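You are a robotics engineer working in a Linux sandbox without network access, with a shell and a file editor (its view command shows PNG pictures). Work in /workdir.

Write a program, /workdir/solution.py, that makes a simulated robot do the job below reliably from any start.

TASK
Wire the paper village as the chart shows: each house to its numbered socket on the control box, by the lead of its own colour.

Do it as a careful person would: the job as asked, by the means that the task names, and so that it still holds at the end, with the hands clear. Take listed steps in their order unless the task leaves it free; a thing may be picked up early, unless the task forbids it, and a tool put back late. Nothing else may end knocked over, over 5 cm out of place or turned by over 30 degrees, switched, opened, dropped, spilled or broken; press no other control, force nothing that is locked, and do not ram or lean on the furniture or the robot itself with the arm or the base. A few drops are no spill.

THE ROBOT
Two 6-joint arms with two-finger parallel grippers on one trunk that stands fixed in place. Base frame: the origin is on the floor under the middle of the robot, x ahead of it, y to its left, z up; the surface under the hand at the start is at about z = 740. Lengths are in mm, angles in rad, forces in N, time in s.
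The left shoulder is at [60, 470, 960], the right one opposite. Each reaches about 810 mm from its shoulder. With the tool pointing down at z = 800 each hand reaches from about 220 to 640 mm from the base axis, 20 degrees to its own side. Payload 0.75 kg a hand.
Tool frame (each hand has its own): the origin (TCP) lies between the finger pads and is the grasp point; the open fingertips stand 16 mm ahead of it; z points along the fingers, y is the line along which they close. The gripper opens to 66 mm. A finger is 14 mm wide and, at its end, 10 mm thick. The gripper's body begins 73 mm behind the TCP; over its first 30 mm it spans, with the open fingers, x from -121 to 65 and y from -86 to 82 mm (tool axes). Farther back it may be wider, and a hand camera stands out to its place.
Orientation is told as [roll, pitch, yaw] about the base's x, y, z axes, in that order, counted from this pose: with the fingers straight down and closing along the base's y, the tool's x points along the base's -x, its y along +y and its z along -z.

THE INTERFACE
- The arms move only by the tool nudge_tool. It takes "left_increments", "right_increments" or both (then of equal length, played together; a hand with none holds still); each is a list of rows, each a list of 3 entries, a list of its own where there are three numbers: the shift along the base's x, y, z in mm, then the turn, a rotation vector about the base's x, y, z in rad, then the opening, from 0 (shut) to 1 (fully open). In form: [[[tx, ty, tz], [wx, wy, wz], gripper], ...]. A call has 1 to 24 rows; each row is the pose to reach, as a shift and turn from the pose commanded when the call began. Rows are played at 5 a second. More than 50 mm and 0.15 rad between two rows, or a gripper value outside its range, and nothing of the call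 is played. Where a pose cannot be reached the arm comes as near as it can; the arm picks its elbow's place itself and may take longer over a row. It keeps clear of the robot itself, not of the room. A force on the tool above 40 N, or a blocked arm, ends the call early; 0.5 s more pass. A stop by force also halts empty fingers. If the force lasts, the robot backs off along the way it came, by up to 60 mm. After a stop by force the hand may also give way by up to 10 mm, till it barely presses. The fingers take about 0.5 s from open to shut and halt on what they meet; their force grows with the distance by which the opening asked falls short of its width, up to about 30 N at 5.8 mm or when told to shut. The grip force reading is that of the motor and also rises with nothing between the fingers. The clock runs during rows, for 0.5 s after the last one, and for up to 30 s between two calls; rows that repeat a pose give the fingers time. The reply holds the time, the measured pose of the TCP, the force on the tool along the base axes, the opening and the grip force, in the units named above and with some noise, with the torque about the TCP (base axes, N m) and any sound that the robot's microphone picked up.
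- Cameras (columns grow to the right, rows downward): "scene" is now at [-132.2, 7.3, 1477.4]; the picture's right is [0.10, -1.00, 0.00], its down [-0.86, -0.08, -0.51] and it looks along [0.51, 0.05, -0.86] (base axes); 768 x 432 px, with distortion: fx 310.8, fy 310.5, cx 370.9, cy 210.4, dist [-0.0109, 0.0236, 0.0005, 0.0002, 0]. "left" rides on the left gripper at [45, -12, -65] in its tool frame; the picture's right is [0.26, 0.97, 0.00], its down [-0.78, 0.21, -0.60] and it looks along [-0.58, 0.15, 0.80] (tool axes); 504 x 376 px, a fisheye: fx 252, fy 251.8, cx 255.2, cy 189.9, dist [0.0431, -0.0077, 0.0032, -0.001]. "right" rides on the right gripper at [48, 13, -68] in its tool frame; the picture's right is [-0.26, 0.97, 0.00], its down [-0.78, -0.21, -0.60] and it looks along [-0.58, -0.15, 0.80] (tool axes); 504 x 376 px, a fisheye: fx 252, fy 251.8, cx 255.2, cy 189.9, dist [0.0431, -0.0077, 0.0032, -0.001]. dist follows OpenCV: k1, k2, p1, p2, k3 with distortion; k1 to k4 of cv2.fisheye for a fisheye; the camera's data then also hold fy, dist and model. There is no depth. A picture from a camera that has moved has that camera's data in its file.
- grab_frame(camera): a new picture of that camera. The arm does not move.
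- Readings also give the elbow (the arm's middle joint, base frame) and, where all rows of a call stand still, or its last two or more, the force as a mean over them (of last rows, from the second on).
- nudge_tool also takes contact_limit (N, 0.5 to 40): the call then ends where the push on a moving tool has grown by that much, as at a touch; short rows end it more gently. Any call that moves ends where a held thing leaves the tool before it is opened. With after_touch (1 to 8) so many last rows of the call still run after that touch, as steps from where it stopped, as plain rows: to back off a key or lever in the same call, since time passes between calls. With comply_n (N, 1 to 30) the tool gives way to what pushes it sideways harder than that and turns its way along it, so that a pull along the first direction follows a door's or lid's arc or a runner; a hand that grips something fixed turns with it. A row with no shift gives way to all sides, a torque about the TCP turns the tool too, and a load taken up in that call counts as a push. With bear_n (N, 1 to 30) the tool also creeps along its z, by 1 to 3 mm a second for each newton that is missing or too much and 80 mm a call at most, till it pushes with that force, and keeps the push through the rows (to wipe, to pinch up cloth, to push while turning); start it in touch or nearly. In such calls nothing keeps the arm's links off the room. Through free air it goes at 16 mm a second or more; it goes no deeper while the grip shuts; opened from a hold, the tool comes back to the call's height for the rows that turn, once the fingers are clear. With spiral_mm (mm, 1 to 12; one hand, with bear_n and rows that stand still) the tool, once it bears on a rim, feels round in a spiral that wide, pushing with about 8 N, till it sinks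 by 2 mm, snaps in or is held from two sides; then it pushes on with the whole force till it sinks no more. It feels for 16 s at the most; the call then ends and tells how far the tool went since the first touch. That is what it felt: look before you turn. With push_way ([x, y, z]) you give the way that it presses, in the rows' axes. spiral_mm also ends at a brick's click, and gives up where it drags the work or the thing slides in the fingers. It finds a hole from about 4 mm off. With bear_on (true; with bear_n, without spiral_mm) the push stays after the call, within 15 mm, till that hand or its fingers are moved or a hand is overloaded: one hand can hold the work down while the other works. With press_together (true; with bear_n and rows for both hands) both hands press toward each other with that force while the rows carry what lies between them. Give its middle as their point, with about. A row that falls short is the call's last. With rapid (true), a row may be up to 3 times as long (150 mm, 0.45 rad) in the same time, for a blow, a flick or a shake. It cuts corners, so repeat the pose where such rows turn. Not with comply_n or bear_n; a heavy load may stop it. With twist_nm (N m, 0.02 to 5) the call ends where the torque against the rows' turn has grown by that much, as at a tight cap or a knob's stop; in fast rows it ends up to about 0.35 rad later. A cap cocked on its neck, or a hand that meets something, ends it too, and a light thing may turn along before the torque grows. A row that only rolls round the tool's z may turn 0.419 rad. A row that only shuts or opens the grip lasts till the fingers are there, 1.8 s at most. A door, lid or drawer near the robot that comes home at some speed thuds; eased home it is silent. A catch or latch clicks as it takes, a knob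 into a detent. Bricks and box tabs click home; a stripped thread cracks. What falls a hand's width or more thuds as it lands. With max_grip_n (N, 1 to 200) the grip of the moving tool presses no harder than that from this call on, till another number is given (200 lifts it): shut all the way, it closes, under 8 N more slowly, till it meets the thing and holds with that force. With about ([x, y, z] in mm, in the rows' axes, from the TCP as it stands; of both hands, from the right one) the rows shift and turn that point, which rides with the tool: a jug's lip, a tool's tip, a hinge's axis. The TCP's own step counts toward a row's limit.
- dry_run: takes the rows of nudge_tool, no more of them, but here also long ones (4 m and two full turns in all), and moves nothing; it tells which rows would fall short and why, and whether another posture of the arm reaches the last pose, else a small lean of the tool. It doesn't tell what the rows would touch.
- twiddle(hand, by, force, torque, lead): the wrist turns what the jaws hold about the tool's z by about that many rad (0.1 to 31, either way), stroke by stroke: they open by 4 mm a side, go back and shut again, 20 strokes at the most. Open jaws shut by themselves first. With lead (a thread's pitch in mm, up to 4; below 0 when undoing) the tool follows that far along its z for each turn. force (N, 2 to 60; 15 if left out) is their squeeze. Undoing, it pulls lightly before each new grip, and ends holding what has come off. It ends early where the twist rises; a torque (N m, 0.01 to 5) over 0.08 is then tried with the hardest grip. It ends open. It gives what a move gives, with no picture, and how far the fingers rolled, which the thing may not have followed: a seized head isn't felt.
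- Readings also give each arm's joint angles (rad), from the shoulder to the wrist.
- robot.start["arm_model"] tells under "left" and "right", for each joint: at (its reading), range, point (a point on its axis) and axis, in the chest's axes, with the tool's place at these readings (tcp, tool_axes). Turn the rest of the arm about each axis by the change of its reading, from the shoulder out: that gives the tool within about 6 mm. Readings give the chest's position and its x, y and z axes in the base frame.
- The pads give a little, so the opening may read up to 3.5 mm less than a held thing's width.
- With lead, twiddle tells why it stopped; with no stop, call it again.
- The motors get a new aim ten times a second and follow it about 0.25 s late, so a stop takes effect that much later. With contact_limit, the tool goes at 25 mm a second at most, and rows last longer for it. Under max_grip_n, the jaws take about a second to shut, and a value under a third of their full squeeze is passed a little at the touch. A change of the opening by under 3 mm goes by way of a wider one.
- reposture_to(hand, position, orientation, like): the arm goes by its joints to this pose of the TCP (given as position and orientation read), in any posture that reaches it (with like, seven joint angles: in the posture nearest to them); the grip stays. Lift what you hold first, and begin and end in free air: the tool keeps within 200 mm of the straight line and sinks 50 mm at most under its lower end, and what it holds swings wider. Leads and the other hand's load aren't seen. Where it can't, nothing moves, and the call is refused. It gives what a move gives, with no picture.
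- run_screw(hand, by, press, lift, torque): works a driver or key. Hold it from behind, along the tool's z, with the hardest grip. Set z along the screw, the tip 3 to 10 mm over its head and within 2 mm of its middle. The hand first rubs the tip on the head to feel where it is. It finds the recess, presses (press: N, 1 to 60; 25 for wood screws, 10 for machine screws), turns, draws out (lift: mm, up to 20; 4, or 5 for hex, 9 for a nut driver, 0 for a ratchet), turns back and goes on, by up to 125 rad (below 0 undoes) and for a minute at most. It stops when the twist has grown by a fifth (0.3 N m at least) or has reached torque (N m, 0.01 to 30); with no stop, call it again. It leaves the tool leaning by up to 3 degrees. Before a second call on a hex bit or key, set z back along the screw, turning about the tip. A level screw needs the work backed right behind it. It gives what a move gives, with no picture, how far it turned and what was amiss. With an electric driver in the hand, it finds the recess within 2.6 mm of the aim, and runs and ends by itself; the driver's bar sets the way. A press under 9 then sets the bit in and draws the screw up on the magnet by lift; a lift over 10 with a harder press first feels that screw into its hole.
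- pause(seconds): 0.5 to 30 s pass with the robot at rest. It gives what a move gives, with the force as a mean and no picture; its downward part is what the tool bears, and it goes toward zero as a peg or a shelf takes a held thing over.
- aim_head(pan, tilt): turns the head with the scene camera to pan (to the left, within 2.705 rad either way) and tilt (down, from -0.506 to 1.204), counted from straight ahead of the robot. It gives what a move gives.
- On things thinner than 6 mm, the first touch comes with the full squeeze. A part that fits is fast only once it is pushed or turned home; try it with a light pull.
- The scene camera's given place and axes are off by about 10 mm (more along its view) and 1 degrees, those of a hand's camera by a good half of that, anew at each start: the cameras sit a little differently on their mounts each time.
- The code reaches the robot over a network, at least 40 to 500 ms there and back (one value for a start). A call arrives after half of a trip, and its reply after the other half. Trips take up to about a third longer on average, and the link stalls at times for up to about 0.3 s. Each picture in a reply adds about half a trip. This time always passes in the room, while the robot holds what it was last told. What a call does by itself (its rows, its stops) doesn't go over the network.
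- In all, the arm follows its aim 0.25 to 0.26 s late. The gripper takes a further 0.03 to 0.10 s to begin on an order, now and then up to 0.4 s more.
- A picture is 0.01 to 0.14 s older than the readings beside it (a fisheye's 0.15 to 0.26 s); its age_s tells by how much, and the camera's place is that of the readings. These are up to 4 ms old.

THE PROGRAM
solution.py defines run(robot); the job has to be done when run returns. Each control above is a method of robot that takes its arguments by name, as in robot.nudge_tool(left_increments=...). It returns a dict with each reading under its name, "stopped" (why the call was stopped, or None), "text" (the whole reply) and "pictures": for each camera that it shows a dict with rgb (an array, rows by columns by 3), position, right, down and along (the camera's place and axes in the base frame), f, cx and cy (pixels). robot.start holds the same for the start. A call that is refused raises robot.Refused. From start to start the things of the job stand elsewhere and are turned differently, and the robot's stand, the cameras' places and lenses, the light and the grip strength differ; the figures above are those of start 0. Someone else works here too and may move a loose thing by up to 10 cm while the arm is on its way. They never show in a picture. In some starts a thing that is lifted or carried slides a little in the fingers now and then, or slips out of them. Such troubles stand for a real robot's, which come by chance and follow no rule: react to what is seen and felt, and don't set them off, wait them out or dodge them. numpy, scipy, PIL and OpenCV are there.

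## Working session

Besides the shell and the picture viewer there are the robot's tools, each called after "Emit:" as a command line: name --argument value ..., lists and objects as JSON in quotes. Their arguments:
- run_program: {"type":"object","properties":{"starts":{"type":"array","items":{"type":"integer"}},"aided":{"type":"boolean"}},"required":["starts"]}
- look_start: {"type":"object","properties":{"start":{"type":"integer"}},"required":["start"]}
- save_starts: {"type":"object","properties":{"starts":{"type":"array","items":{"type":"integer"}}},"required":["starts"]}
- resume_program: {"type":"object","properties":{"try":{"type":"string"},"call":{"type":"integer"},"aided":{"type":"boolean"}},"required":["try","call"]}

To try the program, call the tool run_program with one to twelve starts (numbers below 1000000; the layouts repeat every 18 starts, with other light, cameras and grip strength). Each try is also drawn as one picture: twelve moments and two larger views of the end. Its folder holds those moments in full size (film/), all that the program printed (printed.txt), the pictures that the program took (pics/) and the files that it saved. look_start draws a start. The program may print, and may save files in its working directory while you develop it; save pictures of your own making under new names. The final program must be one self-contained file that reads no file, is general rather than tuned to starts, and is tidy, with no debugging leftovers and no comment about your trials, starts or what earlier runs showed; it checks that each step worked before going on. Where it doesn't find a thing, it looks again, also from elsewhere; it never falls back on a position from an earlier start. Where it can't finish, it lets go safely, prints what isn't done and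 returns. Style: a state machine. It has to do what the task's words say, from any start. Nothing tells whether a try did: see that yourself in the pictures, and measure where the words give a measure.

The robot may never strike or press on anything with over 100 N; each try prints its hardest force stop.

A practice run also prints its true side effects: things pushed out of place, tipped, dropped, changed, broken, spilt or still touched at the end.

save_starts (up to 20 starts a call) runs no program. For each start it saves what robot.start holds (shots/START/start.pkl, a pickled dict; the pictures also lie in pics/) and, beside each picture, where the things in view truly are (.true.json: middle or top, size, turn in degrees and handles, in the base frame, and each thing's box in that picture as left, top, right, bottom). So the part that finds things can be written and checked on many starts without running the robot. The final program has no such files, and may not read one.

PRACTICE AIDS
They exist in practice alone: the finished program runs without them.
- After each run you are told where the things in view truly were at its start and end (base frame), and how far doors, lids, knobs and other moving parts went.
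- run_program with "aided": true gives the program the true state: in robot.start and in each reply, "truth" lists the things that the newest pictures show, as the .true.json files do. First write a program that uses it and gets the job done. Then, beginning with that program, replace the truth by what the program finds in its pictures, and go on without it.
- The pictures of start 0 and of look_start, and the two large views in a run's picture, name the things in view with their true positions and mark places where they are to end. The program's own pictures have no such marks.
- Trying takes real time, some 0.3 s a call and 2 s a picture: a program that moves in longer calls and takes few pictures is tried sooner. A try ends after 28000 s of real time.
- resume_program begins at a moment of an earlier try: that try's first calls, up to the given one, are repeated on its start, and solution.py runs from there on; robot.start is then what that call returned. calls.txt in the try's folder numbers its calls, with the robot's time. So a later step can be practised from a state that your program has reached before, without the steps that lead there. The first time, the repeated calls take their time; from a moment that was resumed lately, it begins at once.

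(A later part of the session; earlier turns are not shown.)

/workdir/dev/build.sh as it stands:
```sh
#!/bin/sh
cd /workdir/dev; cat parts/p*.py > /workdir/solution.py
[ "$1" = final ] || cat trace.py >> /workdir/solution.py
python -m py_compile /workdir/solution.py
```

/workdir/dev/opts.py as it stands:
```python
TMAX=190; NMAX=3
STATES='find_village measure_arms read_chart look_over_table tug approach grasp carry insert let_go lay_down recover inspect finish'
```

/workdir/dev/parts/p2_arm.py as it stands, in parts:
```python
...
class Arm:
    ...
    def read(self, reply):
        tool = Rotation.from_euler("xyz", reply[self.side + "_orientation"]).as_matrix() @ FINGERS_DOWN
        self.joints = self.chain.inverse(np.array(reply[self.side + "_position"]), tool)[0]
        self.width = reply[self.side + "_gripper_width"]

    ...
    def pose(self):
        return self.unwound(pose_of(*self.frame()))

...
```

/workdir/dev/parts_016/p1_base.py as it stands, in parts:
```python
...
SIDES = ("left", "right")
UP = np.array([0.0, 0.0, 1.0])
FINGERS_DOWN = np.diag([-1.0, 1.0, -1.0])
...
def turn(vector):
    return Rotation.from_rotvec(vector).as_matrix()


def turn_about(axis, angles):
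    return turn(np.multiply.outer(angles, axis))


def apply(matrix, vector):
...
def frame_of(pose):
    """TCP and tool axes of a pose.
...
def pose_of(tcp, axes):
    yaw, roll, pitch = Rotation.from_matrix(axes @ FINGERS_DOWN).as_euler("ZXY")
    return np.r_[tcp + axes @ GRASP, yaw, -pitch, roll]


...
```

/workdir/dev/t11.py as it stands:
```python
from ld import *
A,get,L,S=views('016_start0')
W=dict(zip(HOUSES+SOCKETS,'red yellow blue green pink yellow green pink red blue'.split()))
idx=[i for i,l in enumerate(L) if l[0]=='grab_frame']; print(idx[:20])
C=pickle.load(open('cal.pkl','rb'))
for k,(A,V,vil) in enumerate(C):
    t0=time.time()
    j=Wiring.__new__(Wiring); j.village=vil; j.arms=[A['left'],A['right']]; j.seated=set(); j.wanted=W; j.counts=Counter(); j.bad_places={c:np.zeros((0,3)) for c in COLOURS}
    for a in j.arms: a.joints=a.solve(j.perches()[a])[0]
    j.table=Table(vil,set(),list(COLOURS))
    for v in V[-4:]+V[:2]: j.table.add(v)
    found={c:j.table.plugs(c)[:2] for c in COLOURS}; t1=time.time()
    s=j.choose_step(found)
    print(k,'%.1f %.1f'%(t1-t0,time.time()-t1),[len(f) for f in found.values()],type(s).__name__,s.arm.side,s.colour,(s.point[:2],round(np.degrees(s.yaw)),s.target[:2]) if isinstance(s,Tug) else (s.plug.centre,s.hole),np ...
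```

```bash
cd /workdir/dev; cat trace.py rec.py ld.py lay.py; sed -n 1,200p lib.py | grep -n "^def "
```

```text
# ---- development trace (not part of the final program)
import sys,time,pickle,traceback; sys.path.insert(0,'/workdir/dev')
from rec import Rec
np.set_printoptions(suppress=True,precision=1,linewidth=200)
exec(open('/workdir/dev/opts.py').read())
class Enough(Exception): pass
def run(robot):
    r=Rec(robot); job=Wiring(r); f=open('trace.txt','w'); snaps=[]
    D=np.array([1,1,1,57.3,57.3,57.3])
    def T(*a): print('%d t%.0f'%(len(r.log)-1,r.last['time']),*a,file=f,flush=True)
    g=globals(); oprint=print
    def truth(c):
        tr=r.log[-1][2].get('truth',[]); return ' '.join('(%d,%d,%d|%d)'%(*t['centre'],t.get('tilt')) for t in tr if t['name']==c+' plug')
    def state(n):
        o=getattr(job,n)
        def w():
            s=job.step
            if r.last['time']>TMAX or (n=='look_over_table' and len(job.seated)>=NMAX): raise Enough()
            d=''
            if isinstance(s,Pick) and n in('approach','grasp'): d='%s %s hole %d %s yaw %.0f L%.2f stance %s cost %.1f'%(s.arm.side,s.colour,s.hole,s.plug.centre,np.degrees(s.plug.yaw),s.plug.likeness,np.degrees(s.stance),s.cost)
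            if n=='tug': d='%s %s %s yaw %.0f -> %s stance %s cost %.1f'%(s.arm.side,s.colour,s.point[:2],np.degrees(s.yaw),s.target[:2],np.degrees(s.stance),s.cost)
            T('==',n,d,'cpu %.0f'%time.process_time())
            snaps.append((len(r.log)-1,n,None if job.village is None else job.village.copy(),[a.errors.copy() for a in job.arms],[a.white for a in job.arms],set(job.seated)))
            if n=='read_chart': T(job.village*[1,1,1,57.3],[(len(a.sightings),a.errors*np.r_[[57.3]*6,1,1,1,[57.3]*3]) for a in job.arms])
            if n in('approach','tug'): T('   plugs',' '.join('%s(%d,%d,%d|%d %.2f)'%(p.colour[0],*p.centre[:2],p.centre[2]-746,np.degrees(p.yaw),p.likeness) for c in COLOURS for p in job.table.plugs(c)))
            return o()
        setattr(job,n,w)
    for n in [n for n in STATES.split() if hasattr(job,n)]: state(n)
    osend=job.send
    def send(rows):
        try: osend(rows)
        finally:
          o=r.last
          for a,p in rows.items():
            e=a.pose()-a.aim; e[3:]=wrap(e[3:])
            T('  ',a.side[0],len(p),a.aim*D,'e',e*D,'F',np.array(o.get(a.side+'_mean force',o[a.side+'_wrist_force'])),'w',a.width,*[l for l in o['text'].split('\n') if not l.startswith(('left_','right_','chest','head ','time','left j','right j','stops so'))])
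    job.send=send
    op=job.press
    def press(gaps,forces,*a): op(gaps,forces,*a); T('   press',max(forces),'gap %.1f'%job.gap(),a)
    job.press=press
    oh=Hold.__init__
    def hi(s,v,c,l): oh(s,v,c,l); T('   hold',s.offsets*[1,1,1,57.3],'lean %.0f L%.2f'%(np.degrees(s.lean),s.likeness),'holes',list(map(int,v.holes)),truth(c))
    Hold.__init__=hi
    os_=seat_of
    def so(v,vil,h,c):
        x=os_(v,vil,h,c)
        if job.step: T('   seat',h,c,'L%.2f gap %.1f'%x,truth(c))
        elif x[0]>.2: T('   ins',h,c,'L%.2f gap %.1f'%x)
        return x
    g['seat_of']=so
    def pr(*a,**k):
        if 'file' in k: return oprint(*a,**k)
        if a[0]!='houses:' or ' '.join(a[1:6]+a[7:])!='red yellow blue green pink yellow green pink red blue': oprint(len(r.log)-1,*a)
        T('!!',*a)
    g['print']=pr
    try: job.run()
    except Enough: print('cut',sorted(job.seated))
    except Exception: print(traceback.format_exc()[-900:])
    finally: r.save(); pickle.dump(snaps,open('snaps.pkl','wb')); print('rounds',job.counts['rounds'],'t',r.last['time'],'cpu %.0f'%time.process_time())
import pickle,numpy as np
def strip(o):
    o=dict(o)
    if 'pictures' in o: o['pictures']={c:{k:v for k,v in p.items() if k!='rgb'} for c,p in o['pictures'].items()}
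    return o
class Rec:
    """Development wrapper: logs every call (pictures are in pics/)."""
    def __init__(s,r): s._r=r; s.start=r.start; s.Refused=r.Refused; s.log=[('start',{},strip(r.start))]; s.last=r.start; s.notes=[]
    def __getattr__(s,n):
        f=getattr(s._r,n)
        def g(**k):
            try: o=f(**k)
            except s.Refused as e:
                s.log.append((n,k,{'refused':str(e)})); raise
            s.log.append((n,k,strip(o)))
            if 'left_position' in o: s.last=o
            return o
        return g
    def save(s): pickle.dump(s.log,open('log.pkl','wb'))
import pickle,sys,glob,time
for f in sorted(glob.glob('/workdir/dev/parts/p*.py')): exec(compile(open(f).read(),f,'exec'))
from lib import sheet,label
np.set_printoptions(suppress=True,precision=1,linewidth=200)
def load(run):
    L=pickle.load(open(run+'/log.pkl','rb')); A={s:Arm(s,L[0][2]) for s in SIDES}; V=[]; T={}
    for i,(n,k,o) in enumerate(L):
        if 'left_position' in o:
            for s in SIDES: A[s].read(o)
        for c,p in o.get('pictures',{}).items():
            if c in SIDES: v=View(A[c],p); v.i=i; v.truth=o.get('truth',[]); V.append(v)
    return A,V
RUNS=[f'/workdir/runs/014_start{s}' for s in range(9)]+[f'/workdir/runs/015_start{s}' if s!=15 else '/workdir/runs/013_start15' for s in range(9,18)]
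def views(run):
    """arms, views (with .i, placed by the corrections of that time) and snaps of a traced run"""
    run='/workdir/runs/'+run
    L=pickle.load(open(run+'/log.pkl','rb')); S=pickle.load(open(run+'/snaps.pkl','rb')); A={s:Arm(s,L[0][2]) for s in SIDES}
    def get(i,side=None):
        n,k,o=L[i]; side=side or k['camera']; p=dict(o['pictures'][side]); p['rgb']=cv2.imread(run+'/pics/%03d_%s.png'%(i,side))[:,:,::-1]
        sn=[s for s in S if s[0]>=i] or S[-1:]; sn=sn[0]
        for a,e,w in zip(A.values(),sn[3],sn[4]): a.errors,a.white=e,w
        v=View(A[side],p); v.i=i; v.truth=o.get('truth',[]); v.village=sn[2]; v.seated=sn[5]; return v
    return A,get,L,S
import json,glob,pickle,numpy as np
def things(s):
    T={}
    for f in sorted(glob.glob(f'/workdir/shots/{s}/pics/*.true.json')):
        for t in json.load(open(f))['things']: T[(t['name'],tuple(t['centre']))]=t
    return list(T.values())
if __name__=='__main__':
  for s in range(18):
    T=things(s); S=pickle.load(open(f'/workdir/shots/{s}/start.pkl','rb'))
    print(s,[(t['centre'],t['yaw']) for t in T if 'chart' in t['name']],S['chest position'],np.round(S['left_position']),np.round(S['right_position']))
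    print('    ',' '.join('%s(%d,%d,%d|%d)'%(t['name'][0],*t['centre'],t['yaw']) for t in sorted(T,key=lambda t:(t['centre'][1]<-60,t['name'])) if 'plug' in t['name']))
4:def rpy(o): return Rot.from_euler('xyz',o).as_matrix()@R0
5:def rv(w): return Rot.from_rotvec(w).as_matrix()
6:def lv(R): return Rot.from_matrix(R).as_rotvec()
56:def pics(run):
62:def sheet(ims,cols,path,scale=1):
68:def label(im,t):
70:def chain(model,q,chest=np.array([0,0,960.])):
```

```bash
cd /workdir/dev; sed -i 's/    for a in j.arms: a.joints=a.solve(j.perches()\[a\])\[0\]/    for a in j.arms: a.white=white_of([v for v in V if v.arm is a],vil); a.joints=a.solve(j.perches()[a])[0]/' t11.py; time python t11.py 2>&1 | tail -30
```

```text
Traceback (most recent call last):
  File "/workdir/dev/t11.py", line 13, in <module>
    s=j.choose_step(found)
  File "/workdir/dev/parts/p8_job.py", line 214, in choose_step
    picks = [pick for plug in plugs for pick in self.picks_of(plug, plugs)]
                                                ~~~~~~~~~~~~~^^^^^^^^^^^^^
  File "/workdir/dev/parts/p8_job.py", line 234, in picks_of
    pick = Pick(self.room, arm, plug, hole, 1.5)
  File "/workdir/dev/parts/p7_room.py", line 134, in __init__
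    roll = usual_roll(room, arm, hole, np.radians(lean))
  File "/workdir/dev/parts/p7_room.py", line 113, in usual_roll
    return roll_for(room, arm, hole, GRASP + BEHIND_CENTRE * np.array([-np.cos(lean), 0.0, np.sin(lean)]), lean)
  File "/workdir/dev/parts/p7_room.py", line 108, in roll_for
    possible = room.allows(arm, poses, 14).all(1)
               ~~~~~~~~~~~^^^^^^^^^^^^^^^^
  File "/workdir/dev/parts/p7_room.py", line 48, in allows
    return arm.reaches(poses) & (self.clearance(poses, opening) > margin)
           ~~~~~~~~~~~^^^^^^^
  File "/workdir/dev/parts/p2_arm.py", line 84, in reaches
    joints, spare = self.solve(poses)
                    ~~~~~~~~~~^^^^^^^
  File "/workdir/dev/parts/p2_arm.py", line 80, in solve
    joints, spare = self.chain.inverse(*frame_of(poses))
                                        ~~~~~~~~^^^^^^^
  File "/workdir/dev/parts/p1_base.py", line 60, in frame_of
    axes = Rotation.from_euler("ZXY", pose[..., [3, 5, 4]] * [1, 1, -1]).as_matrix() @ FINGERS_DOWN
           ~~~~~~~~~~~~~~~~~~~^^^^^^^^^^^^^^^^^^^^^^^^^^^^^^^^^^^^^^^^^^
  File "scipy/spatial/transform/_rotation.pyx", line 1428, in scipy.spatial.transform._rotation.Rotation.from_euler
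  File "scipy/spatial/transform/_rotation.pyx", line 541, in scipy.spatial.transform._rotation._format_angles
ValueError: Expected `angles` to be at most 2-dimensional with width equal to number of axes specified, got (13, 2, 3) for shape
real	0m6.235s
user	0m5.358s
sys	0m1.190s
```

```bash
cd /workdir/dev; python - <<'E'
import re
p='parts/p1_base.py'; s=open(p).read()
s=s.replace('''def turn_about(axis, angles):
    return turn(np.multiply.outer(angles, axis))
''','''def turn_about(axis, angles):
    angles, cross = np.asarray(angles)[..., None, None], np.cross(np.eye(3), axis)
    return np.eye(3) + np.sin(angles) * cross + (1 - np.cos(angles)) * (cross @ cross)
''')
s=s.replace('''    axes = Rotation.from_euler("ZXY", pose[..., [3, 5, 4]] * [1, 1, -1]).as_matrix() @ FINGERS_DOWN
''','''    axes = turn_about(UP, pose[..., 3]) @ turn_about(AHEAD, pose[..., 5]) @ turn_about(LEFT, -pose[..., 4])
    axes = axes @ FINGERS_DOWN
''')
s=s.replace('UP = np.array([0.0, 0.0, 1.0])','AHEAD, LEFT, UP = np.eye(3)')
open(p,'w').write(s)
E
python - <<'E'
from ld import *
a=np.array([.3,-.5,.8]);a/=np.linalg.norm(a)
print(np.abs(turn_about(a,.7)-turn(a*.7)).max())
p=np.array([1,2,3,.3,.4,-.2]); print(pose_of(*frame_of(p))*10)
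E
time python t11.py 2>&1 | tail -30
```

```text
1.1102230246251565e-16
[10. 20. 30.  3.  4. -2.]
[2, 3, 5, 6, 8, 9, 11, 12, 14, 15, 17, 18, 20, 21, 24, 29, 36, 37, 39, 44]
0 4.1 2.3 [2, 2, 2, 2, 2] Tug right blue (array([428.3, -81.8]), 270, array([260. , -81.7])) [5. 0.] 3.7 [array([ -48.4, -357.1]), array([-27.6, 170.3])]
1 4.3 2.4 [2, 2, 2, 2, 1] Tug right blue (array([432.1, -80.1]), 272, array([260. , -80.1])) [5. 0.] 3.7 [array([-37.4, 178.4]), array([ -40.8, -347.6])]
2 3.8 3.0 [2, 2, 2, 2, 2] Tug right blue (array([417.7, -93.9]), 87, array([260. , -34.1])) [5. 0.] 0.4 [array([ -39.4, -211.7]), array([-84.4, 312.4])]
3 4.3 2.2 [2, 2, 2, 2, 2] Tug left blue (array([428.2,  49.5]), 274, array([260. ,  49.5])) [5. 0.] 4.4 [array([ -38.5, -292.4]), array([-34.4, 234.9])]
4 6.4 2.8 [2, 2, 2, 2, 2] Tug right blue (array([427.7, -66.1]), 270, array([260. , -66.1])) [5. 0.] 3.7 [array([-41.5, 187.2]), array([ -34.4, -339.3])]
5 5.1 2.0 [2, 2, 2, 2, 1] Pick right blue (array([ 431.8, -345.8,  746.3]), 7) [25.  5.] 49.2 [array([ -80.1, -298.9]), array([-65.4, 226.4])]
6 5.1 3.2 [2, 2, 2, 2, 2] Tug right blue (array([425.7, -55.2]), 91, array([260. , -55.2])) [5. 0.] 3.5 [array([ -42. , -334.1]), array([-40.1, 192.1])]
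7 4.5 2.5 [2, 2, 1, 2, 1] Tug left blue (array([415.1, -27. ]), 287, array([260. ,  32.1])) [5. 0.] 3.4 [array([-98.5, 223. ]), array([ -10.9, -296. ])]
8 4.5 3.7 [2, 2, 2, 2, 1] Tug right pink (array([428.6, -93.8]), 86, array([260. , -33.9])) [5. 0.] 0.4 [array([ -34.1, -192. ])]
9 4.2 1.9 [2, 2, 2, 2, 2] Pick right blue (array([ 393.2, -384.8,  746.3]), 7) [25. 10.] 31.9 [array([-36.5, 132.4]), array([ -77.6, -392. ])]
10 4.0 2.9 [2, 2, 2, 2, 2] Tug right blue (array([468.1, -40.9]), 92, array([286.8, -40.9])) [5. 0.] 3.5 [array([ -36. , -324.6]), array([-47.3, 204.1])]
11 4.0 4.4 [2, 2, 2, 2, 2] Tug right blue (array([370.4,  15.3]), 95, array([260. ,  73.7])) [5. 0.] 8.3 [array([-108.7,  190.2]), array([ -30.5, -325.9])]
12 5.6 3.9 [2, 2, 2, 2, 2] Tug right yellow (array([ 379. , -229.8]), 314, array([ 260. , -170.5])) [5. 0.] 3.3 [array([-87.9, 100.8]), array([ -51.6, -394.6])]
13 6.0 2.8 [2, 2, 2, 2, 2] Tug right blue (array([418.9, -85.1]), 271, array([260. , -25.1])) [5. 0.] 4.2 [array([-48.8, 157.4]), array([ -40. , -367.8])]
14 6.9 2.4 [2, 1, 2, 2, 2] Tug left yellow (array([389.9, 147.3]), 287, array([260. , 206.2])) [5. 0.] 8.9 [array([ -17. , -204.3])]
15 3.5 2.6 [2, 2, 2, 2, 2] Pick right yellow (array([ 396.1, -431.9,  746.3]), 2) [25.  0.] 39.2 [array([-84.8, 129. ]), array([-128.7, -393.9])]
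16 6.9 4.3 [2, 1, 2, 2, 1] Tug left red (array([426.8,  -3.3]), 295, array([260. ,  55.8])) [5. 0.] 12.7 [array([ -10.5, -198.4]), array([-126.4,  310.6])]
17 3.3 2.5 [2, 2, 2, 2, 1] Tug right blue (array([419.9, -67.2]), 262, array([260. ,  -7.3])) [5. 0.] 0.7 [array([-56.3, 313.7]), array([ -42. , -213.9])]
real	2m19.459s
user	2m19.228s
sys	0m2.226s
```

```bash
cd /workdir; ls runs | tail -8; ls runs/016_start0 | head -20; ls shots/7/pics
```

```text
015_start13
015_start14
015_start15
015_start16
015_start17
015_start9
016_start0
016_start9
calls.txt
film
film.png
log.pkl
pics
printed.txt
snaps.pkl
solution.py
trace.txt
000_left.json
000_left.png
000_left.true.json
000_right.json
000_right.png
000_right.true.json
000_scene.json
000_scene.png
000_scene.true.json
```

View /workdir/start0/pics/000_scene.png

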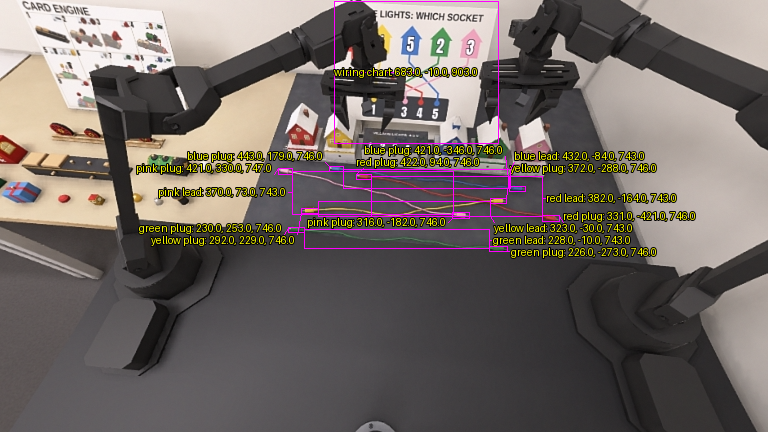

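```bash
cd /workdir/dev; sed -i 's/TMAX=190; NMAX=3/TMAX=230; NMAX=4/' opts.py; ./build.sh
```

```text
(no output)
```

Emit:
run_program --starts '[0,2,5,7,9,14]' --aided true

```text
start 0: the program ran to its end; ended at 235 s after 109 calls; force stops 0; side effects: none; picture: runs/017_start0/film.png
truly, at the start (base frame, mm): green lead middle [228.0, -10.0, 743.0]; green plug middle [230.0, 253.0, 746.0], turned 0.0 degrees; green plug middle [226.0, -273.0, 746.0], turned 0.0 degrees; red lead middle [382.0, -164.0, 743.0]; red plug middle [422.0, 94.0, 746.0], turned -1.0 degrees; red plug middle [331.0, -421.0, 746.0], turned -11.0 degrees; pink lead middle [370.0, 73.0, 743.0]; pink plug middle [421.0, 330.0, 747.0], turned -9.0 degrees; pink plug middle [316.0, -182.0, 746.0], turned -2.0 degrees; yellow lead middle [323.0, -30.0, 743.0]; yellow plug middle [292.0, 229.0, 746.0], turned 10.0 degrees; yellow plug middle [372.0, -288.0, 746.0], turned 6.0 degrees; blue lead middle [432.0, -84.0, 743.0]; blue plug middle [443.0, 179.0, 746.0], turned -1.0 degrees; blue plug middle [421.0, -346.0, 746.0], turned -2.0 degrees; wiring chart middle [683.0, -10.0, 903.0], turned -91.0 degrees
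truly, at the end (base frame, mm): green lead middle [225.0, -10.0, 743.0]; green plug middle [230.0, 253.0, 747.0], turned 0.0 degrees; green plug middle [226.0, -274.0, 747.0], turned 0.0 degrees; red lead middle [291.0, -230.0, 744.0]; red plug middle [386.0, 3.0, 747.0], turned -31.0 degrees; red plug middle [320.0, -471.0, 747.0], turned -150.0 degrees; pink lead middle [370.0, 73.0, 743.0]; pink plug middle [421.0, 330.0, 747.0], turned -9.0 degrees; pink plug middle [316.0, -182.0, 747.0], turned -3.0 degrees; yellow lead middle [317.0, -32.0, 743.0]; yellow plug middle [292.0, 229.0, 747.0], turned 10.0 degrees; yellow plug middle [344.0, -293.0, 747.0], turned 3.0 degrees; blue lead middle [323.0, -98.0, 753.0]; blue plug middle [457.0, -63.0, 773.0], turned -77.0 degrees; blue plug middle [457.0, -150.0, 774.0], turned 90.0 degrees; smoke puff middle [395.0, 555.0, 764.0], turned -90.0 degrees
65 blue lead: plug didn't go in
109 cut [6, 7]
109 rounds 6 t 234.7 cpu 50

start 2: the program ran to its end; ended at 230 s after 125 calls; force stops 0; side effects: none; picture: runs/017_start2/film.png
truly, at the start (base frame, mm): green lead middle [242.0, -161.0, 743.0]; green plug middle [247.0, 101.0, 746.0], turned -1.0 degrees; green plug middle [238.0, -424.0, 746.0], turned -1.0 degrees; red lead middle [322.0, -11.0, 743.0]; red plug middle [313.0, 249.0, 746.0], turned 4.0 degrees; red plug middle [348.0, -271.0, 746.0], turned 9.0 degrees; pink lead middle [285.0, -83.0, 743.0]; pink plug middle [307.0, 178.0, 746.0], turned -5.0 degrees; pink plug middle [262.0, -345.0, 746.0], turned -5.0 degrees; yellow lead middle [347.0, -150.0, 743.0]; yellow plug middle [354.0, 112.0, 746.0], turned 5.0 degrees; yellow plug middle [332.0, -411.0, 746.0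], turned -2.0 degrees; blue lead middle [408.0, 10.0, 743.0]; blue plug middle [386.0, 272.0, 746.0], turned 5.0 degrees; blue plug middle [430.0, -252.0, 746.0], turned 5.0 degrees; wiring chart middle [735.0, -146.0, 903.0], turned -80.0 degrees
truly, at the end (base frame, mm): green lead middle [240.0, -161.0, 743.0]; green plug middle [246.0, 102.0, 747.0], turned -5.0 degrees; red lead middle [345.0, 61.0, 753.0]; red plug middle [457.0, 230.0, 773.0], turned -83.0 degrees; red plug middle [458.0, -76.0, 774.0], turned 91.0 degrees; pink lead middle [283.0, -83.0, 743.0]; pink plug middle [306.0, 179.0, 747.0], turned -10.0 degrees; yellow lead middle [348.0, -140.0, 743.0]; yellow plug middle [354.0, 122.0, 747.0], turned 5.0 degrees; blue lead middle [332.0, -121.0, 753.0]; blue plug middle [457.0, -111.0, 774.0], turned 71.0 degrees; blue plug middle [457.0, -200.0, 773.0], turned 91.0 degrees; wiring chart middle [735.0, -146.0, 903.0], turned -80.0 degrees; smoke puff middle [395.0, 505.0, 764.0], turned -90.0 degrees; engine chimney middle [290.0, 540.0, 759.0], turned -90.0 degrees; engine boiler middle [395.0, 614.0, 772.0], turned -93.0 degrees
125 cut [0, 5, 6, 7]
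125 rounds 5 t 230.0 cpu 50

start 5: the program ran to its end; ended at 234 s after 119 calls; force stops 0; side effects: none; picture: runs/017_start5/film.png
truly, at the start (base frame, mm): green lead middle [337.0, -179.0, 743.0]; green plug middle [301.0, 82.0, 746.0], turned 8.0 degrees; green plug middle [373.0, -439.0, 746.0], turned 8.0 degrees; red lead middle [404.0, -230.0, 743.0]; red plug middle [345.0, 27.0, 747.0], turned 11.0 degrees; red plug middle [465.0, -486.0, 746.0], turned 13.0 degrees; pink lead middle [397.0, 36.0, 744.0]; pink plug middle [427.0, 296.0, 746.0], turned -6.0 degrees; pink plug middle [369.0, -224.0, 746.0], turned -1.0 degrees; yellow lead middle [399.0, -90.0, 744.0]; yellow plug middle [423.0, 169.0, 747.0], turned -1.0 degrees; yellow plug middle [381.0, -350.0, 747.0], turned -3.0 degrees; blue lead middle [446.0, -76.0, 743.0]; blue plug middle [455.0, 186.0, 746.0], turned -2.0 degrees; blue plug middle [440.0, -339.0, 746.0], turned 1.0 degrees
truly, at the end (base frame, mm): green lead middle [337.0, -179.0, 743.0]; green plug middle [301.0, 82.0, 747.0], turned 8.0 degrees; green plug middle [373.0, -439.0, 747.0], turned 8.0 degrees; red lead middle [376.0, -140.0, 776.0]; red plug middle [349.0, -27.0, 748.0], turned -7.0 degrees; red plug middle [458.0, -265.0, 747.0], turned 19.0 degrees; pink lead middle [379.0, 41.0, 744.0]; pink plug middle [428.0, 298.0, 747.0], turned -4.0 degrees; pink plug middle [355.0, -217.0, 747.0], turned 9.0 degrees; yellow lead middle [398.0, -23.0, 753.0]; yellow plug middle [421.0, 143.0, 747.0], turned 165.0 degrees; yellow plug middle [508.0, 31.0, 774.0], turned 92.0 degrees; blue lead middle [386.0, -109.0, 757.0]; blue plug middle [508.0, -112.0, 774.0], turned -87.0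 degrees; blue plug middle [508.0, -200.0, 774.0], turned 90.0 degrees; smoke puff middle [445.0, 505.0, 764.0], turned -90.0 degrees
119 cut [2, 6, 7]
119 rounds 6 t 234.0 cpu 54

start 7: the program ran to its end; ended at 236 s after 112 calls; force stops 0; side effects: none; picture: runs/017_start7/film.png
truly, at the start (base frame, mm): green lead middle [274.0, 110.0, 743.0]; green plug middle [321.0, 368.0, 746.0], turned -10.0 degrees; green plug middle [227.0, -149.0, 746.0], turned -10.0 degrees; red lead middle [325.0, -140.0, 743.0]; red plug middle [299.0, 122.0, 746.0], turned 6.0 degrees; red plug middle [350.0, -401.0, 746.0], turned 6.0 degrees; pink lead middle [341.0, 108.0, 743.0]; pink plug middle [361.0, 370.0, 746.0], turned -4.0 degrees; pink plug middle [320.0, -154.0, 746.0], turned -4.0 degrees; yellow lead middle [382.0, -96.0, 743.0]; yellow plug middle [356.0, 164.0, 746.0], turned 6.0 degrees; yellow plug middle [410.0, -356.0, 746.0], turned 5.0 degrees; blue lead middle [415.0, -27.0, 743.0]; blue plug middle [371.0, 232.0, 746.0], turned 2.0 degrees; blue plug middle [459.0, -285.0, 747.0], turned 4.0 degrees
truly, at the end (base frame, mm): green lead middle [327.0, 150.0, 749.0]; green plug middle [315.0, 384.0, 747.0], turned -26.0 degrees; green plug middle [280.0, -65.0, 747.0], turned -86.0 degrees; red lead middle [325.0, -140.0, 743.0]; red plug middle [299.0, 122.0, 747.0], turned 6.0 degrees; red plug middle [350.0, -401.0, 747.0], turned 6.0 degrees; pink lead middle [333.0, 108.0, 743.0]; pink plug middle [359.0, 367.0, 747.0], turned -14.0 degrees; pink plug middle [320.0, -154.0, 747.0], turned -4.0 degrees; yellow lead middle [391.0, 48.0, 748.0]; yellow plug middle [342.0, 176.0, 747.0], turned -130.0 degrees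; yellow plug middle [457.0, 82.0, 773.0], turned 97.0 degrees; blue lead middle [275.0, 41.0, 747.0]; blue plug middle [331.0, 238.0, 750.0], turned -79.0 degrees; blue plug middle [371.0, -191.0, 747.0], turned -150.0 degrees; smoke puff middle [395.0, 555.0, 764.0], turned -90.0 degrees
112 cut [2]
112 rounds 5 t 236.0 cpu 62

start 9: the program ran to its end; ended at 232 s after 108 calls; force stops 0; side effects: none; picture: runs/017_start9/film.png
truly, at the start (base frame, mm): green lead middle [246.0, -126.0, 743.0]; green plug middle [267.0, 134.0, 747.0], turned 0.0 degrees; green plug middle [233.0, -388.0, 746.0], turned -4.0 degrees; red lead middle [248.0, -46.0, 743.0]; red plug middle [226.0, 214.0, 746.0], turned 4.0 degrees; red plug middle [266.0, -306.0, 746.0], turned 3.0 degrees; pink lead middle [344.0, 67.0, 743.0]; pink plug middle [374.0, 328.0, 746.0], turned -7.0 degrees; pink plug middle [313.0, -193.0, 746.0], turned -2.0 degrees; yellow lead middle [326.0, -12.0, 743.0]; yellow plug middle [315.0, 229.0, 746.0], turned -21.0 degrees; yellow plug middle [363.0, -258.0, 746.0], turned -9.0 degrees; blue lead middle [413.0, -120.0, 743.0]; blue plug middle [433.0, 142.0, 746.0], turned -4.0 degrees; blue plug middle [393.0, -382.0, 746.0], turned -4.0 degrees
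truly, at the end (base frame, mm): green lead middle [246.0, -126.0, 743.0]; green plug middle [267.0, 134.0, 747.0], turned 0.0 degrees; green plug middle [232.0, -388.0, 747.0], turned -4.0 degrees; red lead middle [247.0, -47.0, 743.0]; red plug middle [226.0, 215.0, 747.0], turned 4.0 degrees; red plug middle [267.0, -308.0, 746.0], turned 1.0 degrees; pink lead middle [339.0, 19.0, 749.0]; pink plug middle [458.0, 10.0, 774.0], turned -92.0 degrees; pink plug middle [314.0, -176.0, 747.0], turned -9.0 degrees; yellow lead middle [325.0, -13.0, 743.0]; yellow plug middle [314.0, 230.0, 746.0], turned -22.0 degrees; yellow plug middle [363.0, -259.0, 747.0], turned -9.0 degrees; blue lead middle [333.0, -97.0, 758.0]; blue plug middle [458.0, -61.0, 774.0], turned -92.0 degrees; blue plug middle [458.0, -150.0, 774.0], turned 91.0 degrees; wiring chart middle [752.0, -130.0, 903.0], turned -93.0 degrees
49 blue lead: no plug where it can be picked up
54 blue lead: no plug where it can be picked up
108 cut [4, 6, 7]
108 rounds 6 t 231.6 cpu 50

start 14: the program ran to its end; ended at 233 s after 112 calls; force stops 0; side effects: vl pink lead a is still touched; picture: runs/017_start14/film.png
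truly, at the start (base frame, mm): green lead middle [245.0, 5.0, 743.0]; green plug middle [262.0, 267.0, 746.0], turned -4.0 degrees; green plug middle [227.0, -257.0, 746.0], turned -4.0 degrees; red lead middle [301.0, -127.0, 743.0]; red plug middle [277.0, 135.0, 746.0], turned 5.0 degrees; red plug middle [324.0, -389.0, 746.0], turned 5.0 degrees; pink lead middle [375.0, -153.0, 743.0]; pink plug middle [327.0, 103.0, 746.0], turned 22.0 degrees; pink plug middle [382.0, -414.0, 746.0], turned -3.0 degrees; yellow lead middle [428.0, 61.0, 743.0]; yellow plug middle [378.0, 314.0, 746.0], turned 4.0 degrees; yellow plug middle [453.0, -193.0, 746.0], turned -11.0 degrees; blue lead middle [408.0, -59.0, 743.0]; blue plug middle [411.0, 200.0, 746.0], turned 8.0 degrees; blue plug middle [414.0, -320.0, 746.0], turned 3.0 degrees
truly, at the end (base frame, mm): green lead middle [245.0, 5.0, 743.0]; green plug middle [262.0, 267.0, 747.0], turned -4.0 degrees; green plug middle [227.0, -257.0, 747.0], turned -4.0 degrees; red lead middle [300.0, -127.0, 743.0]; red plug middle [277.0, 135.0, 747.0], turned 5.0 degrees; red plug middle [324.0, -389.0, 747.0], turned 5.0 degrees; pink lead middle [369.0, -164.0, 755.0]; pink plug middle [337.0, 86.0, 792.0], turned 16.0 degrees; pink plug middle [458.0, -370.0, 774.0], turned 91.0 degrees; yellow lead middle [305.0, 123.0, 753.0]; yellow plug middle [248.0, 373.0, 747.0], turned -10.0 degrees; yellow plug middle [419.0, -112.0, 748.0], turned -138.0 degrees; blue lead middle [380.0, -68.0, 743.0]; blue plug middle [411.0, 183.0, 747.0], turned 6.0 degrees; blue plug middle [349.0, -311.0, 747.0], turned 11.0 degrees; wiring chart middle [704.0, -179.0, 903.0], turned -84.0 degrees
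69 blue lead: plug didn't go in
112 cut [9]
112 rounds 4 t 232.4 cpu 52
```

```bash
cd /workdir/runs; cut -c1-210 017_start0/trace.txt | sed -n 1,175p
```

```text
0 t0 == find_village  cpu 1
1 t3    l 11 [400. 100. 990.   0.  55.   0.] e [-1.9  1.5 -0.9 -0.7 -0.2  0.5] F [ 0.7 -1.   2.9] w 66.0
1 t3    r 11 [ 400. -160.  990.    0.   55.    0.] e [-2.4  0.4 -4.5  0.8 -0.1 -0.4] F [ 1.2 -0.2  1.7] w 65.5
4 t6    l 4 [360. 100. 900.   0.  40.   0.] e [ 0.   0.9  0.4 -0.   0.4  0.3] F [-0.9  0.6  2.1] w 66.0
4 t6    r 4 [ 360. -160.  900.    0.   40.    0.] e [-1.  -3.5  2.8 -0.4  0.3 -0.5] F [-0.9  0.6  2. ] w 65.5
6 t6 == measure_arms  cpu 4
7 t13    l 11 [358.9 211.9 850.  -25.   22.    8. ] e [-0.7  1.1  2.6  0.4 -0.3 -0.8] F [ 0.6 -0.6  4. ] w 66.0
7 t13    r 11 [ 360.6 -308.1  850.    25.    22.    -8. ] e [-1.4  0.1  0.5 -0.4 -0.5  1. ] F [-0.6  1.4  1.5] w 65.5
10 t18    l 18 [359.1 141.9 830.   40.   25.  -15. ] e [ 0.4 -0.6 -2.5 -0.   1.4  0.8] F [ 1.  -0.4  3.2] w 66.0
10 t18    r 18 [ 360.3 -238.1  830.   -40.    25.    15. ] e [ 1.   1.1  0.8  0.1  1.4 -1. ] F [-0.1  0.9  1.7] w 65.5
13 t23    l 13 [358.9 201.9 815.   70.   12.  -20. ] e [-0.6  1.   3.   0.2  0.2 -0.1] F [-0.3 -0.8  2.4] w 66.0
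13 t23    r 13 [ 360.5 -298.1  815.   -70.    12.    20. ] e [ 0.4 -0.7  1.4 -0.2  0.  -0.1] F [0.  0.7 3.4] w 65.5
16 t29    l 21 [338.8 221.9 900.    0.    5.   10. ] e [ 0.2 -2.7  3.1  0.  -1.  -0.6] F [-1.6  1.6 -2.2] w 66.0
16 t29    r 21 [ 340.6 -318.1  900.     0.     5.   -10. ] e [ 0.6  0.8  1.8 -0.2 -1.   0.7] F [ 0.3  0.  -3.3] w 65.5
18 t29 == read_chart  cpu 9
18 t29 [469.6  10.2 740.    0.2] [(23, array([ -0.8,  -0.1,   0.2,   1.9,  -0.3,  -2.3,  10.1,   4.3, -15.9,  -0.2,   0.3,   0.6])), (22, array([ 1.1,  0.4, -0.2, -2.6, -1. , -0. , -2.8, -3.1,  7.4,  0.4, -0.2,
18 t29 !! houses: red yellow blue green pink - sockets 1 to 5: yellow green pink red blue
18 t29 == look_over_table  cpu 12
19 t39    l 9 [ 400.  240. 1000.   -0.  -22.    0.] e [ 2.6  0.7 -6.4  0.6 -1.   0.6] F [-6.3  2.7 -1.7] w 66.0
19 t39    r 9 [ 400. -300. 1000.   -0.  -22.    0.] e [ 3.   0.8 -3.4 -0.6 -0.2 -0.2] F [-5.7 -2.  -1.3] w 65.5
21 t39 == tug right blue [430.  -83.4] yaw 270 -> [260.  -83.4] stance [5. 0.] cost 3.7 cpu 19
21 t39    plugs r(333,-421,0|-101 0.70) r(421,93,0|90 0.67) y(373,-288,0|-84 0.67) y(290,229,0|100 0.65) g(228,253,0|90 0.59) g(226,-275,0|-90 0.57) b(422,-346,0|-91 0.64) b(441,180,0|90 0.60) p(316,-182,0|-93 
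22 t52    r 24 [429.9 -80.4 790.6 -89.8   5.    0. ] e [-2.6 -6.9 -4.6  0.1  2.3 -0.9] F [-5.9 -7.4  0.6] w 24.4
24 t54    r 4 [431.1 -81.2 756.6 -89.8   5.    0. ] e [-1.6  1.   0.5  0.3  0.   0.1] F [0.3 0.9 1.2] w 24.4
25 t56    r 4 [431.1 -81.2 744.1 -89.8   5.    0. ] e [-1.6  1.   1.9  0.1  0.1 -0.1] F [-9.6 -9.6  6.5] w 24.8
26 t57    r 2 [431.1 -81.2 744.1 -89.8   5.    0. ] e [-2.6  2.   1.7  0.2  0.  -0.3] F [-9.5 -8.6  6.5] w 2.6
27 t62    r 18 [260.  -80.4 765.6 -89.8   5.    0. ] e [ 1.7 -1.6  1.8  0.  -0.3  0.5] F [ 0.7 -0.9  2.3] w 2.5
28 t63    r 2 [260.  -80.4 765.6 -89.8   5.    0. ] e [ 1.1 -3.5 -0.2  0.   0.3  0.6] F [-0.4 -1.9  1.8] w 24.3
28 t63 == look_over_table  cpu 20
29 t69    r 24 [ 400. -300. 1000.   -0.  -22.    0.] e [ 5.5  7.2  3.9 -0.7 -3.2 -0.2] F [-6.3 -2.2 -1.7] w 24.3
31 t69 == approach right blue hole 7 [ 403.  -293.1  746.3] yaw -50 L0.62 stance [25.  0.] cost 29.8 cpu 24
31 t69    plugs r(332,-421,0|-100 0.70) r(421,93,0|90 0.67) y(373,-288,0|-76 0.68) y(290,229,0|100 0.64) g(226,-274,0|-89 0.61) g(227,253,0|92 0.58) b(403,-293,0|-50 0.62) b(402,115,0|36 0.61) p(316,-181,0|-92 
32 t78    r 19 [ 401.1 -290.8  792.5  -50.    25.     0. ] e [-5.4 -1.7  1.6  0.1  1.1 -0.7] F [-3.7 -3.1  1.9] w 24.3
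33 t78 == grasp right blue hole 7 [ 403.3 -292.1  746.3] yaw -50 L0.80 stance [25.  0.] cost 0.0 cpu 25
34 t81    r 4 [ 401.4 -289.8  758.5  -50.    25.     0. ] e [ 0.4  0.5  0.8  0.5 -0.  -0.1] F [-3.2 -1.9  1.8] w 24.3
35 t82    r 4 [ 401.4 -289.8  746.   -50.    25.     0. ] e [ 2.  -1.1  1.1  0.   0.4  0.2] F [-2.  -2.1  5. ] w 24.2
36 t84    r 2 [ 401.4 -289.8  746.   -50.    25.     0. ] e [ 2.  -0.8  0.3 -0.5  0.4  0.4] F [-1.9 -1.6  3. ] w 11.7
37 t86    r 5 [ 401.4 -289.8  792.5  -50.    25.     0. ] e [-3.3 -0.9 -1.1  0.6  0.  -0.6] F [-0.9 -0.9 -4.4] w 11.7
38 t86    hold [ 2.4 -0.2 -1.4  5.4] lean 30 L0.67 holes [] (404,114,747|90) (396,-291,793|86)
38 t86 == carry  cpu 25
39 t91    r 16 [ 422.5 -149.2  794.3    0.2   30.4    0. ] e [-0.2  0.3 -3.3  0.2 -1.3  0.4] F [ 0.7 -0.3  2.7] w 11.7
39 t91 == insert  cpu 25
40 t92    r 3 [ 430.5 -149.2  771.3    0.2   30.4    0. ] e [ 0.6 -1.1  0.  -0.   0.2 -0.2] F [-2.4 -3.6  2.7] w 11.7
41 t92    hold [ 2.4 -0.1 -1.4 -0.4] lean 30 L0.63 holes [5, 6, 7, 8, 9] (403,116,747|90) (429,-151,772|91)
42 t94    r 2 [ 438.  -148.7  774.2    0.3   30.     0. ] e [-0.1 -0.9 -1.6 -0.2  0.3  0.1] F [-4.  -3.7  1.3] w 11.7
43 t95    r 2 [ 444.  -148.7  774.2    0.3   30.     0. ] e [ 0.9 -0.  -0.1 -0.2 -0.1 -0.1] F [-3.6 -3.6  1.8] w 11.7
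44 t98    r 6 [ 450.5 -148.6  774.2    0.3   30.     0. ] e [ 1.1 -0.3  0.1  0.1 -0.3 -0.1] F [-6.2 -4.3  1.5] w 11.7
44 t98    press 3 gap 5.4 (0, 0)
45 t100    r 10 [ 457.  -148.6  774.2    0.3   30.     0. ] e [ 2.1 -0.4 -1.6  0.   0.2  0.1] F [-1.8 -1.5 -1.9] w 11.8 heard: snap
45 t100    press 12.0 gap -2.1 (0, 0)
45 t100 == let_go  cpu 26
46 t102    r 2 [ 457.  -148.6  774.2    0.3   30.     0. ] e [ 2.1 -1.3 -1.7 -0.3 -0.   0.2] F [-2.4 -1.9 -0.3] w 19.7
47 t103    r 4 [ 441.6 -150.   802.8   -0.    30.     0.2] e [-0.6  2.6  2.   0.2  0.3 -0.2] F [ 3.5  4.5 -3.6] w 19.7
48 t103    seat 7 blue L0.80 gap 0.5 (403,115,747|90) (457,-150,774|90)
48 t103 == look_over_table  cpu 26
49 t108    r 13 [ 400. -300. 1000.    0.  -22.    0.] e [ 5.8  2.3  3.9 -1.  -0.2  0.7] F [-6.1 -2.3 -2.2] w 19.7
51 t108 == approach right blue hole 6 [402.9 116.8 746.3] yaw 36 L0.62 stance [30.  0.] cost 26.3 cpu 30
51 t108    plugs r(334,-420,0|-101 0.72) r(422,93,0|89 0.66) y(375,-288,0|-75 0.69) y(291,230,0|101 0.63) g(228,-274,0|-88 0.62) g(228,254,0|92 0.58) b(402,116,0|35 0.62) p(317,-182,0|-92 0.64) p(420,333,0|81 0
52 t114    l 7 [ 400.   376.8 1000.    -0.   -22.     0. ] e [-2.6 -2.5  5.9  0.3  0.2 -0.3] F [ 6.8 -1.8  0.6] w 66.0
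53 t119    r 19 [400.5 115.  792.8  35.7  30.    0. ] e [-10.   -3.4 -11.3   0.9  -0.6  -0.4] F [-1.1 -1.1  2.6] w 23.7
54 t119 == grasp right blue hole 6 [402.6 116.  746.3] yaw 34 L0.78 stance [30.  0.] cost 0.2 cpu 31
55 t122    r 3 [400.1 114.3 758.8  34.   30.    0. ] e [ 5.1 -2.   1.4 -1.  -0.  -0.2] F [ -5.1 -12.    2.5] w 23.7
56 t123    r 2 [400.1 114.3 758.8  34.   30.    0. ] e [-4.1 -0.4 -6.8  0.3 -0.4 -0.2] F [ 7.8 12.2 -3.4] w 23.7
57 t124    r 2 [400.1 114.3 758.8  34.   30.    0. ] e [ 4.9  0.1  3.9 -0.1  0.1 -0. ] F [-0.7 -1.5 -3.3] w 23.7
58 t125    r 2 [400.1 114.3 758.8  34.   30.    0. ] e [-3.2  1.1 -3.6  0.1 -0.1  0. ] F [ 4.5  8.7 -2.8] w 23.7
59 t127    r 3 [400.1 114.3 746.3  34.   30.    0. ] e [2.1 1.6 6.7 0.  0.6 0.3] F [ -5.7 -10.7   2.9] w 23.8
60 t128    r 2 [400.1 114.3 746.3  34.   30.    0. ] e [ 2.4  1.6  6.7 -0.   0.7  0.4] F [-5.  -9.7  3.4] w 11.5
61 t130    r 5 [400.1 114.3 792.8  34.   30.    0. ] e [-2.1  0.1 -1.1 -0.1 -0.8 -0.5] F [ 0.3  0.2 -3.1] w 11.5
62 t130    hold [-0.4  0.4 -5.8  6.9] lean 37 L0.63 holes [] (398,114,785|89) (457,-150,774|90)
62 t130 == carry  cpu 32
63 t134    r 15 [425.1 -61.2 798.3   0.3  36.9   0. ] e [ 2.  -0.6 12.5  0.2  1.2 -0.2] F [-0.6  1.9  1.8] w 11.5
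63 t134 == insert  cpu 32
64 t136    r 4 [433.1 -61.2 775.3   0.3  36.9   0. ] e [ 0.2  0.  -0.5 -0.1  0.2 -0.1] F [-3.8 -5.   2.7] w 11.5
65 t136    hold [ 0.1  0.2 -6.5 -2.6] lean 34 L0.69 holes [3, 4, 6, 8] (433,-62,770|97) (457,-150,774|90)
65 t136 !! blue lead: plug didn't go in
65 t136 == lay_down  cpu 32
66 t142    r 16 [327.2  96.8 793.1  35.   34.3   0. ] e [-2.5  0.9 -3.8  0.3 -0.9  0.6] F [-1.2 -1.7  1.7] w 11.5
67 t144    r 6 [343.5 108.3 750.1  35.   34.3   0. ] e [ 2.2 -0.2  3.5 -0.3  0.4  0.1] F [-3.4 -8.   3.9] w 11.4
68 t146    r 2 [343.5 108.3 750.1  35.   34.3   0. ] e [ 4.2 -0.3  1.2 -0.2  0.5  0.1] F [-2.8 -6.3  2.8] w 24.4
69 t147    r 4 [343.5 108.3 793.1  35.   34.3   0. ] e [-2.7 -3.2 -6.4 -0.2 -1.  -0.7] F [ 1.8  4.4 -2.9] w 24.4
69 t147 == look_over_table  cpu 34
70 t152    l 20 [ 400.  240. 1000.    0.  -22.    0.] e [ 1.4 -2.2 -4.5 -0.6 -0.2  0.2] F [-5.4  3.5 -1.9] w 66.0
70 t152    r 20 [ 400. -300. 1000.    0.  -22.    0.] e [ 5.8  4.4 12.8 -1.5  1.   0.4] F [-6.3 -2.6 -1.6] w 24.4
72 t152 == approach right blue hole 6 [345.7 108.1 746.3] yaw 30 L0.64 stance [25.  0.] cost 14.1 cpu 37
72 t152    plugs r(333,-420,0|-100 0.70) r(421,95,0|91 0.57) y(375,-288,0|-75 0.68) y(290,230,0|99 0.65) g(227,-275,0|-90 0.61) g(228,254,0|92 0.59) b(345,108,0|30 0.64) p(317,-182,0|-92 0.63) p(419,332,0|82 0.
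73 t159    l 7 [ 400.   368.1 1000.     0.   -22.     0. ] e [ 1.   3.8  0.3  0.2  0.2 -0.2] F [ 7. -2.  1.] w 66.0
74 t163    r 17 [343.1 106.6 792.5  30.4  25.    0. ] e [-9.7 -1.9 -6.1  1.  -0.5 -0.9] F [-0.2  2.1  1.7] w 24.4
75 t163 == grasp right blue hole 6 [345.8 108.2 746.3] yaw 32 L0.80 stance [25.  0.] cost 0.0 cpu 39
76 t166    r 4 [343.2 106.6 758.5  31.8  25.    0. ] e [ 5.7 -1.5 -1.3 -0.7 -0.2 -0.2] F [-3.3 -9.2  2.3] w 24.4
77 t167    r 2 [343.2 106.6 758.5  31.8  25.    0. ] e [-4.5  0.4 -5.7  0.5 -0.1 -0.2] F [ 5.6 12.1 -3.1] w 24.4
78 t169    r 2 [343.2 106.6 758.5  31.8  25.    0. ] e [ 4.3 -0.8 -0.2 -0.3 -0.1  0.1] F [ 0.2  2.5 -3.9] w 24.4
79 t170    r 2 [343.2 106.6 758.5  31.8  25.    0. ] e [-2.1  0.1 -0.8  0.2  0.   0.1] F [ 5.4 12.  -4.3] w 24.4
80 t171    r 3 [343.2 106.6 746.   31.8  25.    0. ] e [1.1 0.6 6.7 0.1 0.5 0.2] F [ -3.7 -10.5   2.8] w 24.4
81 t173    r 2 [343.2 106.6 746.   31.8  25.    0. ] e [1.5 0.6 6.8 0.  0.6 0.2] F [-3.9 -9.3  2.3] w 11.8
82 t174    r 5 [343.2 106.6 792.5  31.8  25.    0. ] e [ 1.9 -1.   3.5 -0.5 -0.3 -0.3] F [-1.3 -0.6 -2.2] w 11.8
83 t174    hold [ 2.1  0.3 -5.   7.1] lean 32 L0.66 holes [] (346,107,790|89) (457,-150,774|90)
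83 t174 == carry  cpu 39
84 t179    r 14 [422.8 -61.3 797.5   0.3  32.1   0. ] e [-1.8  3.9  7.2  0.5  0.8  0. ] F [-2.3 -5.   2.5] w 11.8
84 t179 == insert  cpu 39
85 t180    r 4 [430.8 -61.3 774.5   0.3  32.1   0. ] e [-0.3 -1.1 -0.1 -0.2  0.  -0.3] F [-3.4 -4.8  2.9] w 11.8
86 t180    hold [ 1.6  0.4 -4.9  0.2] lean 32 L0.69 holes [3, 4, 6, 8] (432,-63,770|97) (457,-150,774|90)
87 t183    r 3 [438.4 -61.4 777.4   0.3  32.4   0. ] e [-0.1  0.5 -1.4 -0.2 -0.1  0.3] F [-4.5 -4.4  1.9] w 11.8
88 t184    r 2 [444.4 -61.3 777.4   0.3  32.4   0. ] e [-0.8 -0.7  0.9  0.1 -0.  -0. ] F [-4.8 -4.9  1.6] w 11.8
89 t186    r 6 [450.9 -61.3 777.4   0.3  32.4   0. ] e [ 0.1 -0.4 -0.4 -0.1 -0.1 -0.1] F [-8.2 -5.7  2.6] w 11.8
89 t186    press 3 gap 6.4 (0, 0)
90 t189    r 10 [457.4 -61.3 777.4   0.3  32.4   0. ] e [-0.9  0.  -0.4  0.  -0.1 -0.1] F [-4.9 -3.3  3.6] w 11.8 heard: snap
90 t189    press 12.0 gap 0.9 (0, 0)
90 t189 == let_go  cpu 40
91 t190    r 2 [457.4 -61.3 777.4   0.3  32.4   0. ] e [ 3.9 -2.4  0.  -0.   0.3 -0. ] F [-1.5 -0.8  1.2] w 19.6
92 t192    r 4 [442.4 -63.7 806.8   0.3  32.6  -0. ] e [-0.9  1.6 -1.9  0.3 -0.4 -0.1] F [ 4.4  6.3 -3.8] w 19.6
93 t192    seat 6 blue L0.82 gap 0.0 (457,-63,773|92) (457,-150,774|90)
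93 t192 == look_over_table  cpu 41
94 t196    l 13 [ 400.  240. 1000.   -0.  -22.    0.] e [-1.2 -4.3 -4.2 -0.3 -0.4  0.2] F [-6.1  3.9 -1.7] w 66.0
94 t196    r 13 [ 400. -300. 1000.   -0.  -22.    0.] e [ 5.2  2.7  6.7 -1.5 -0.1  0.3] F [-6.3 -2.7 -1.7] w 19.6
96 t196 == tug right red [ 384.3 -200.5] yaw 80 -> [ 260. -260.] stance [5. 0.] cost 5.5 cpu 45
96 t196    plugs r(334,-421,0|-101 0.71) r(422,96,0|-92 0.59) y(375,-288,0|-74 0.70) y(291,230,0|100 0.64) g(228,-275,0|-88 0.62) g(229,253,0|90 0.57) p(317,-183,0|-93 0.63) p(420,332,0|79 0.58)
97 t206    r 23 [ 383.8 -203.5  790.6   80.3    5.     0. ] e [-5.9 -0.5  0.6  0.4  0.   1.3] F [-3.9 -2.3  1.8] w 23.3
99 t209    r 4 [ 383.  -203.   756.6   80.3    5.     0. ] e [-0.   1.  -0.3  0.3  0.1  0.1] F [1.3 0.  2.7] w 23.3
100 t211    r 4 [ 383.  -203.   744.1   80.3    5.     0. ] e [-0.1 -0.2  0.8  0.  -0.1 -0. ] F [1.4 0.5 2. ] w 23.3
101 t212    r 2 [ 383.  -203.   744.1   80.3    5.     0. ] e [-0.1 -0.   0.4 -0.1  0.  -0.1] F [0.8 0.1 4. ] w 2.8
102 t216    r 16 [ 259.5 -263.   765.6   80.3    5.     0. ] e [ 1.5  0.1  5.2  0.4  0.2 -0.2] F [ 0.7 -1.1  2.3] w 2.2
103 t217    r 2 [ 259.5 -263.   765.6   80.3    5.     0. ] e [ 0.8 -0.6  3.9  0.3  0.1 -0.1] F [1.  0.5 1.3] w 24.2
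103 t217 == look_over_table  cpu 46
104 t223    r 23 [ 400. -300. 1000.    0.  -22.    0.] e [ 4.2  0.9 -3.1  0.2 -0.3 -1.4] F [-6.1 -2.6 -1.9] w 24.2
106 t223 == approach left pink hole 4 [420.3 332.3 746.3] yaw 81 L0.59 stance [ 25. -20.] cost 44.2 cpu 49
106 t223    plugs r(326,-470,0|-57 0.68) r(387,2,0|60 0.68) y(347,-293,0|-87 0.67) y(290,230,0|99 0.63) g(229,254,0|91 0.57) g(228,-275,0|-91 0.55) p(317,-182,0|-94 0.60) p(420,332,0|81 0.59)
107 t231    l 14 [390.  287.2 921.9  44.    3.3 -10.7] e [-0.9  2.5  5.4 -0.2  0.4  0.7] F [ 4.8 -2.9  0.1] w 23.9
108 t235    l 14 [401.8 332.  796.5  81.4  25.  -20. ] e [-0.9  3.7 -0.9 -0.5  1.4  0.1] F [-2.7  2.1  1.9] w 23.9
109 t235 !! cut [6, 7]
109 t235 !! rounds 6 t 234.7 cpu 50
```

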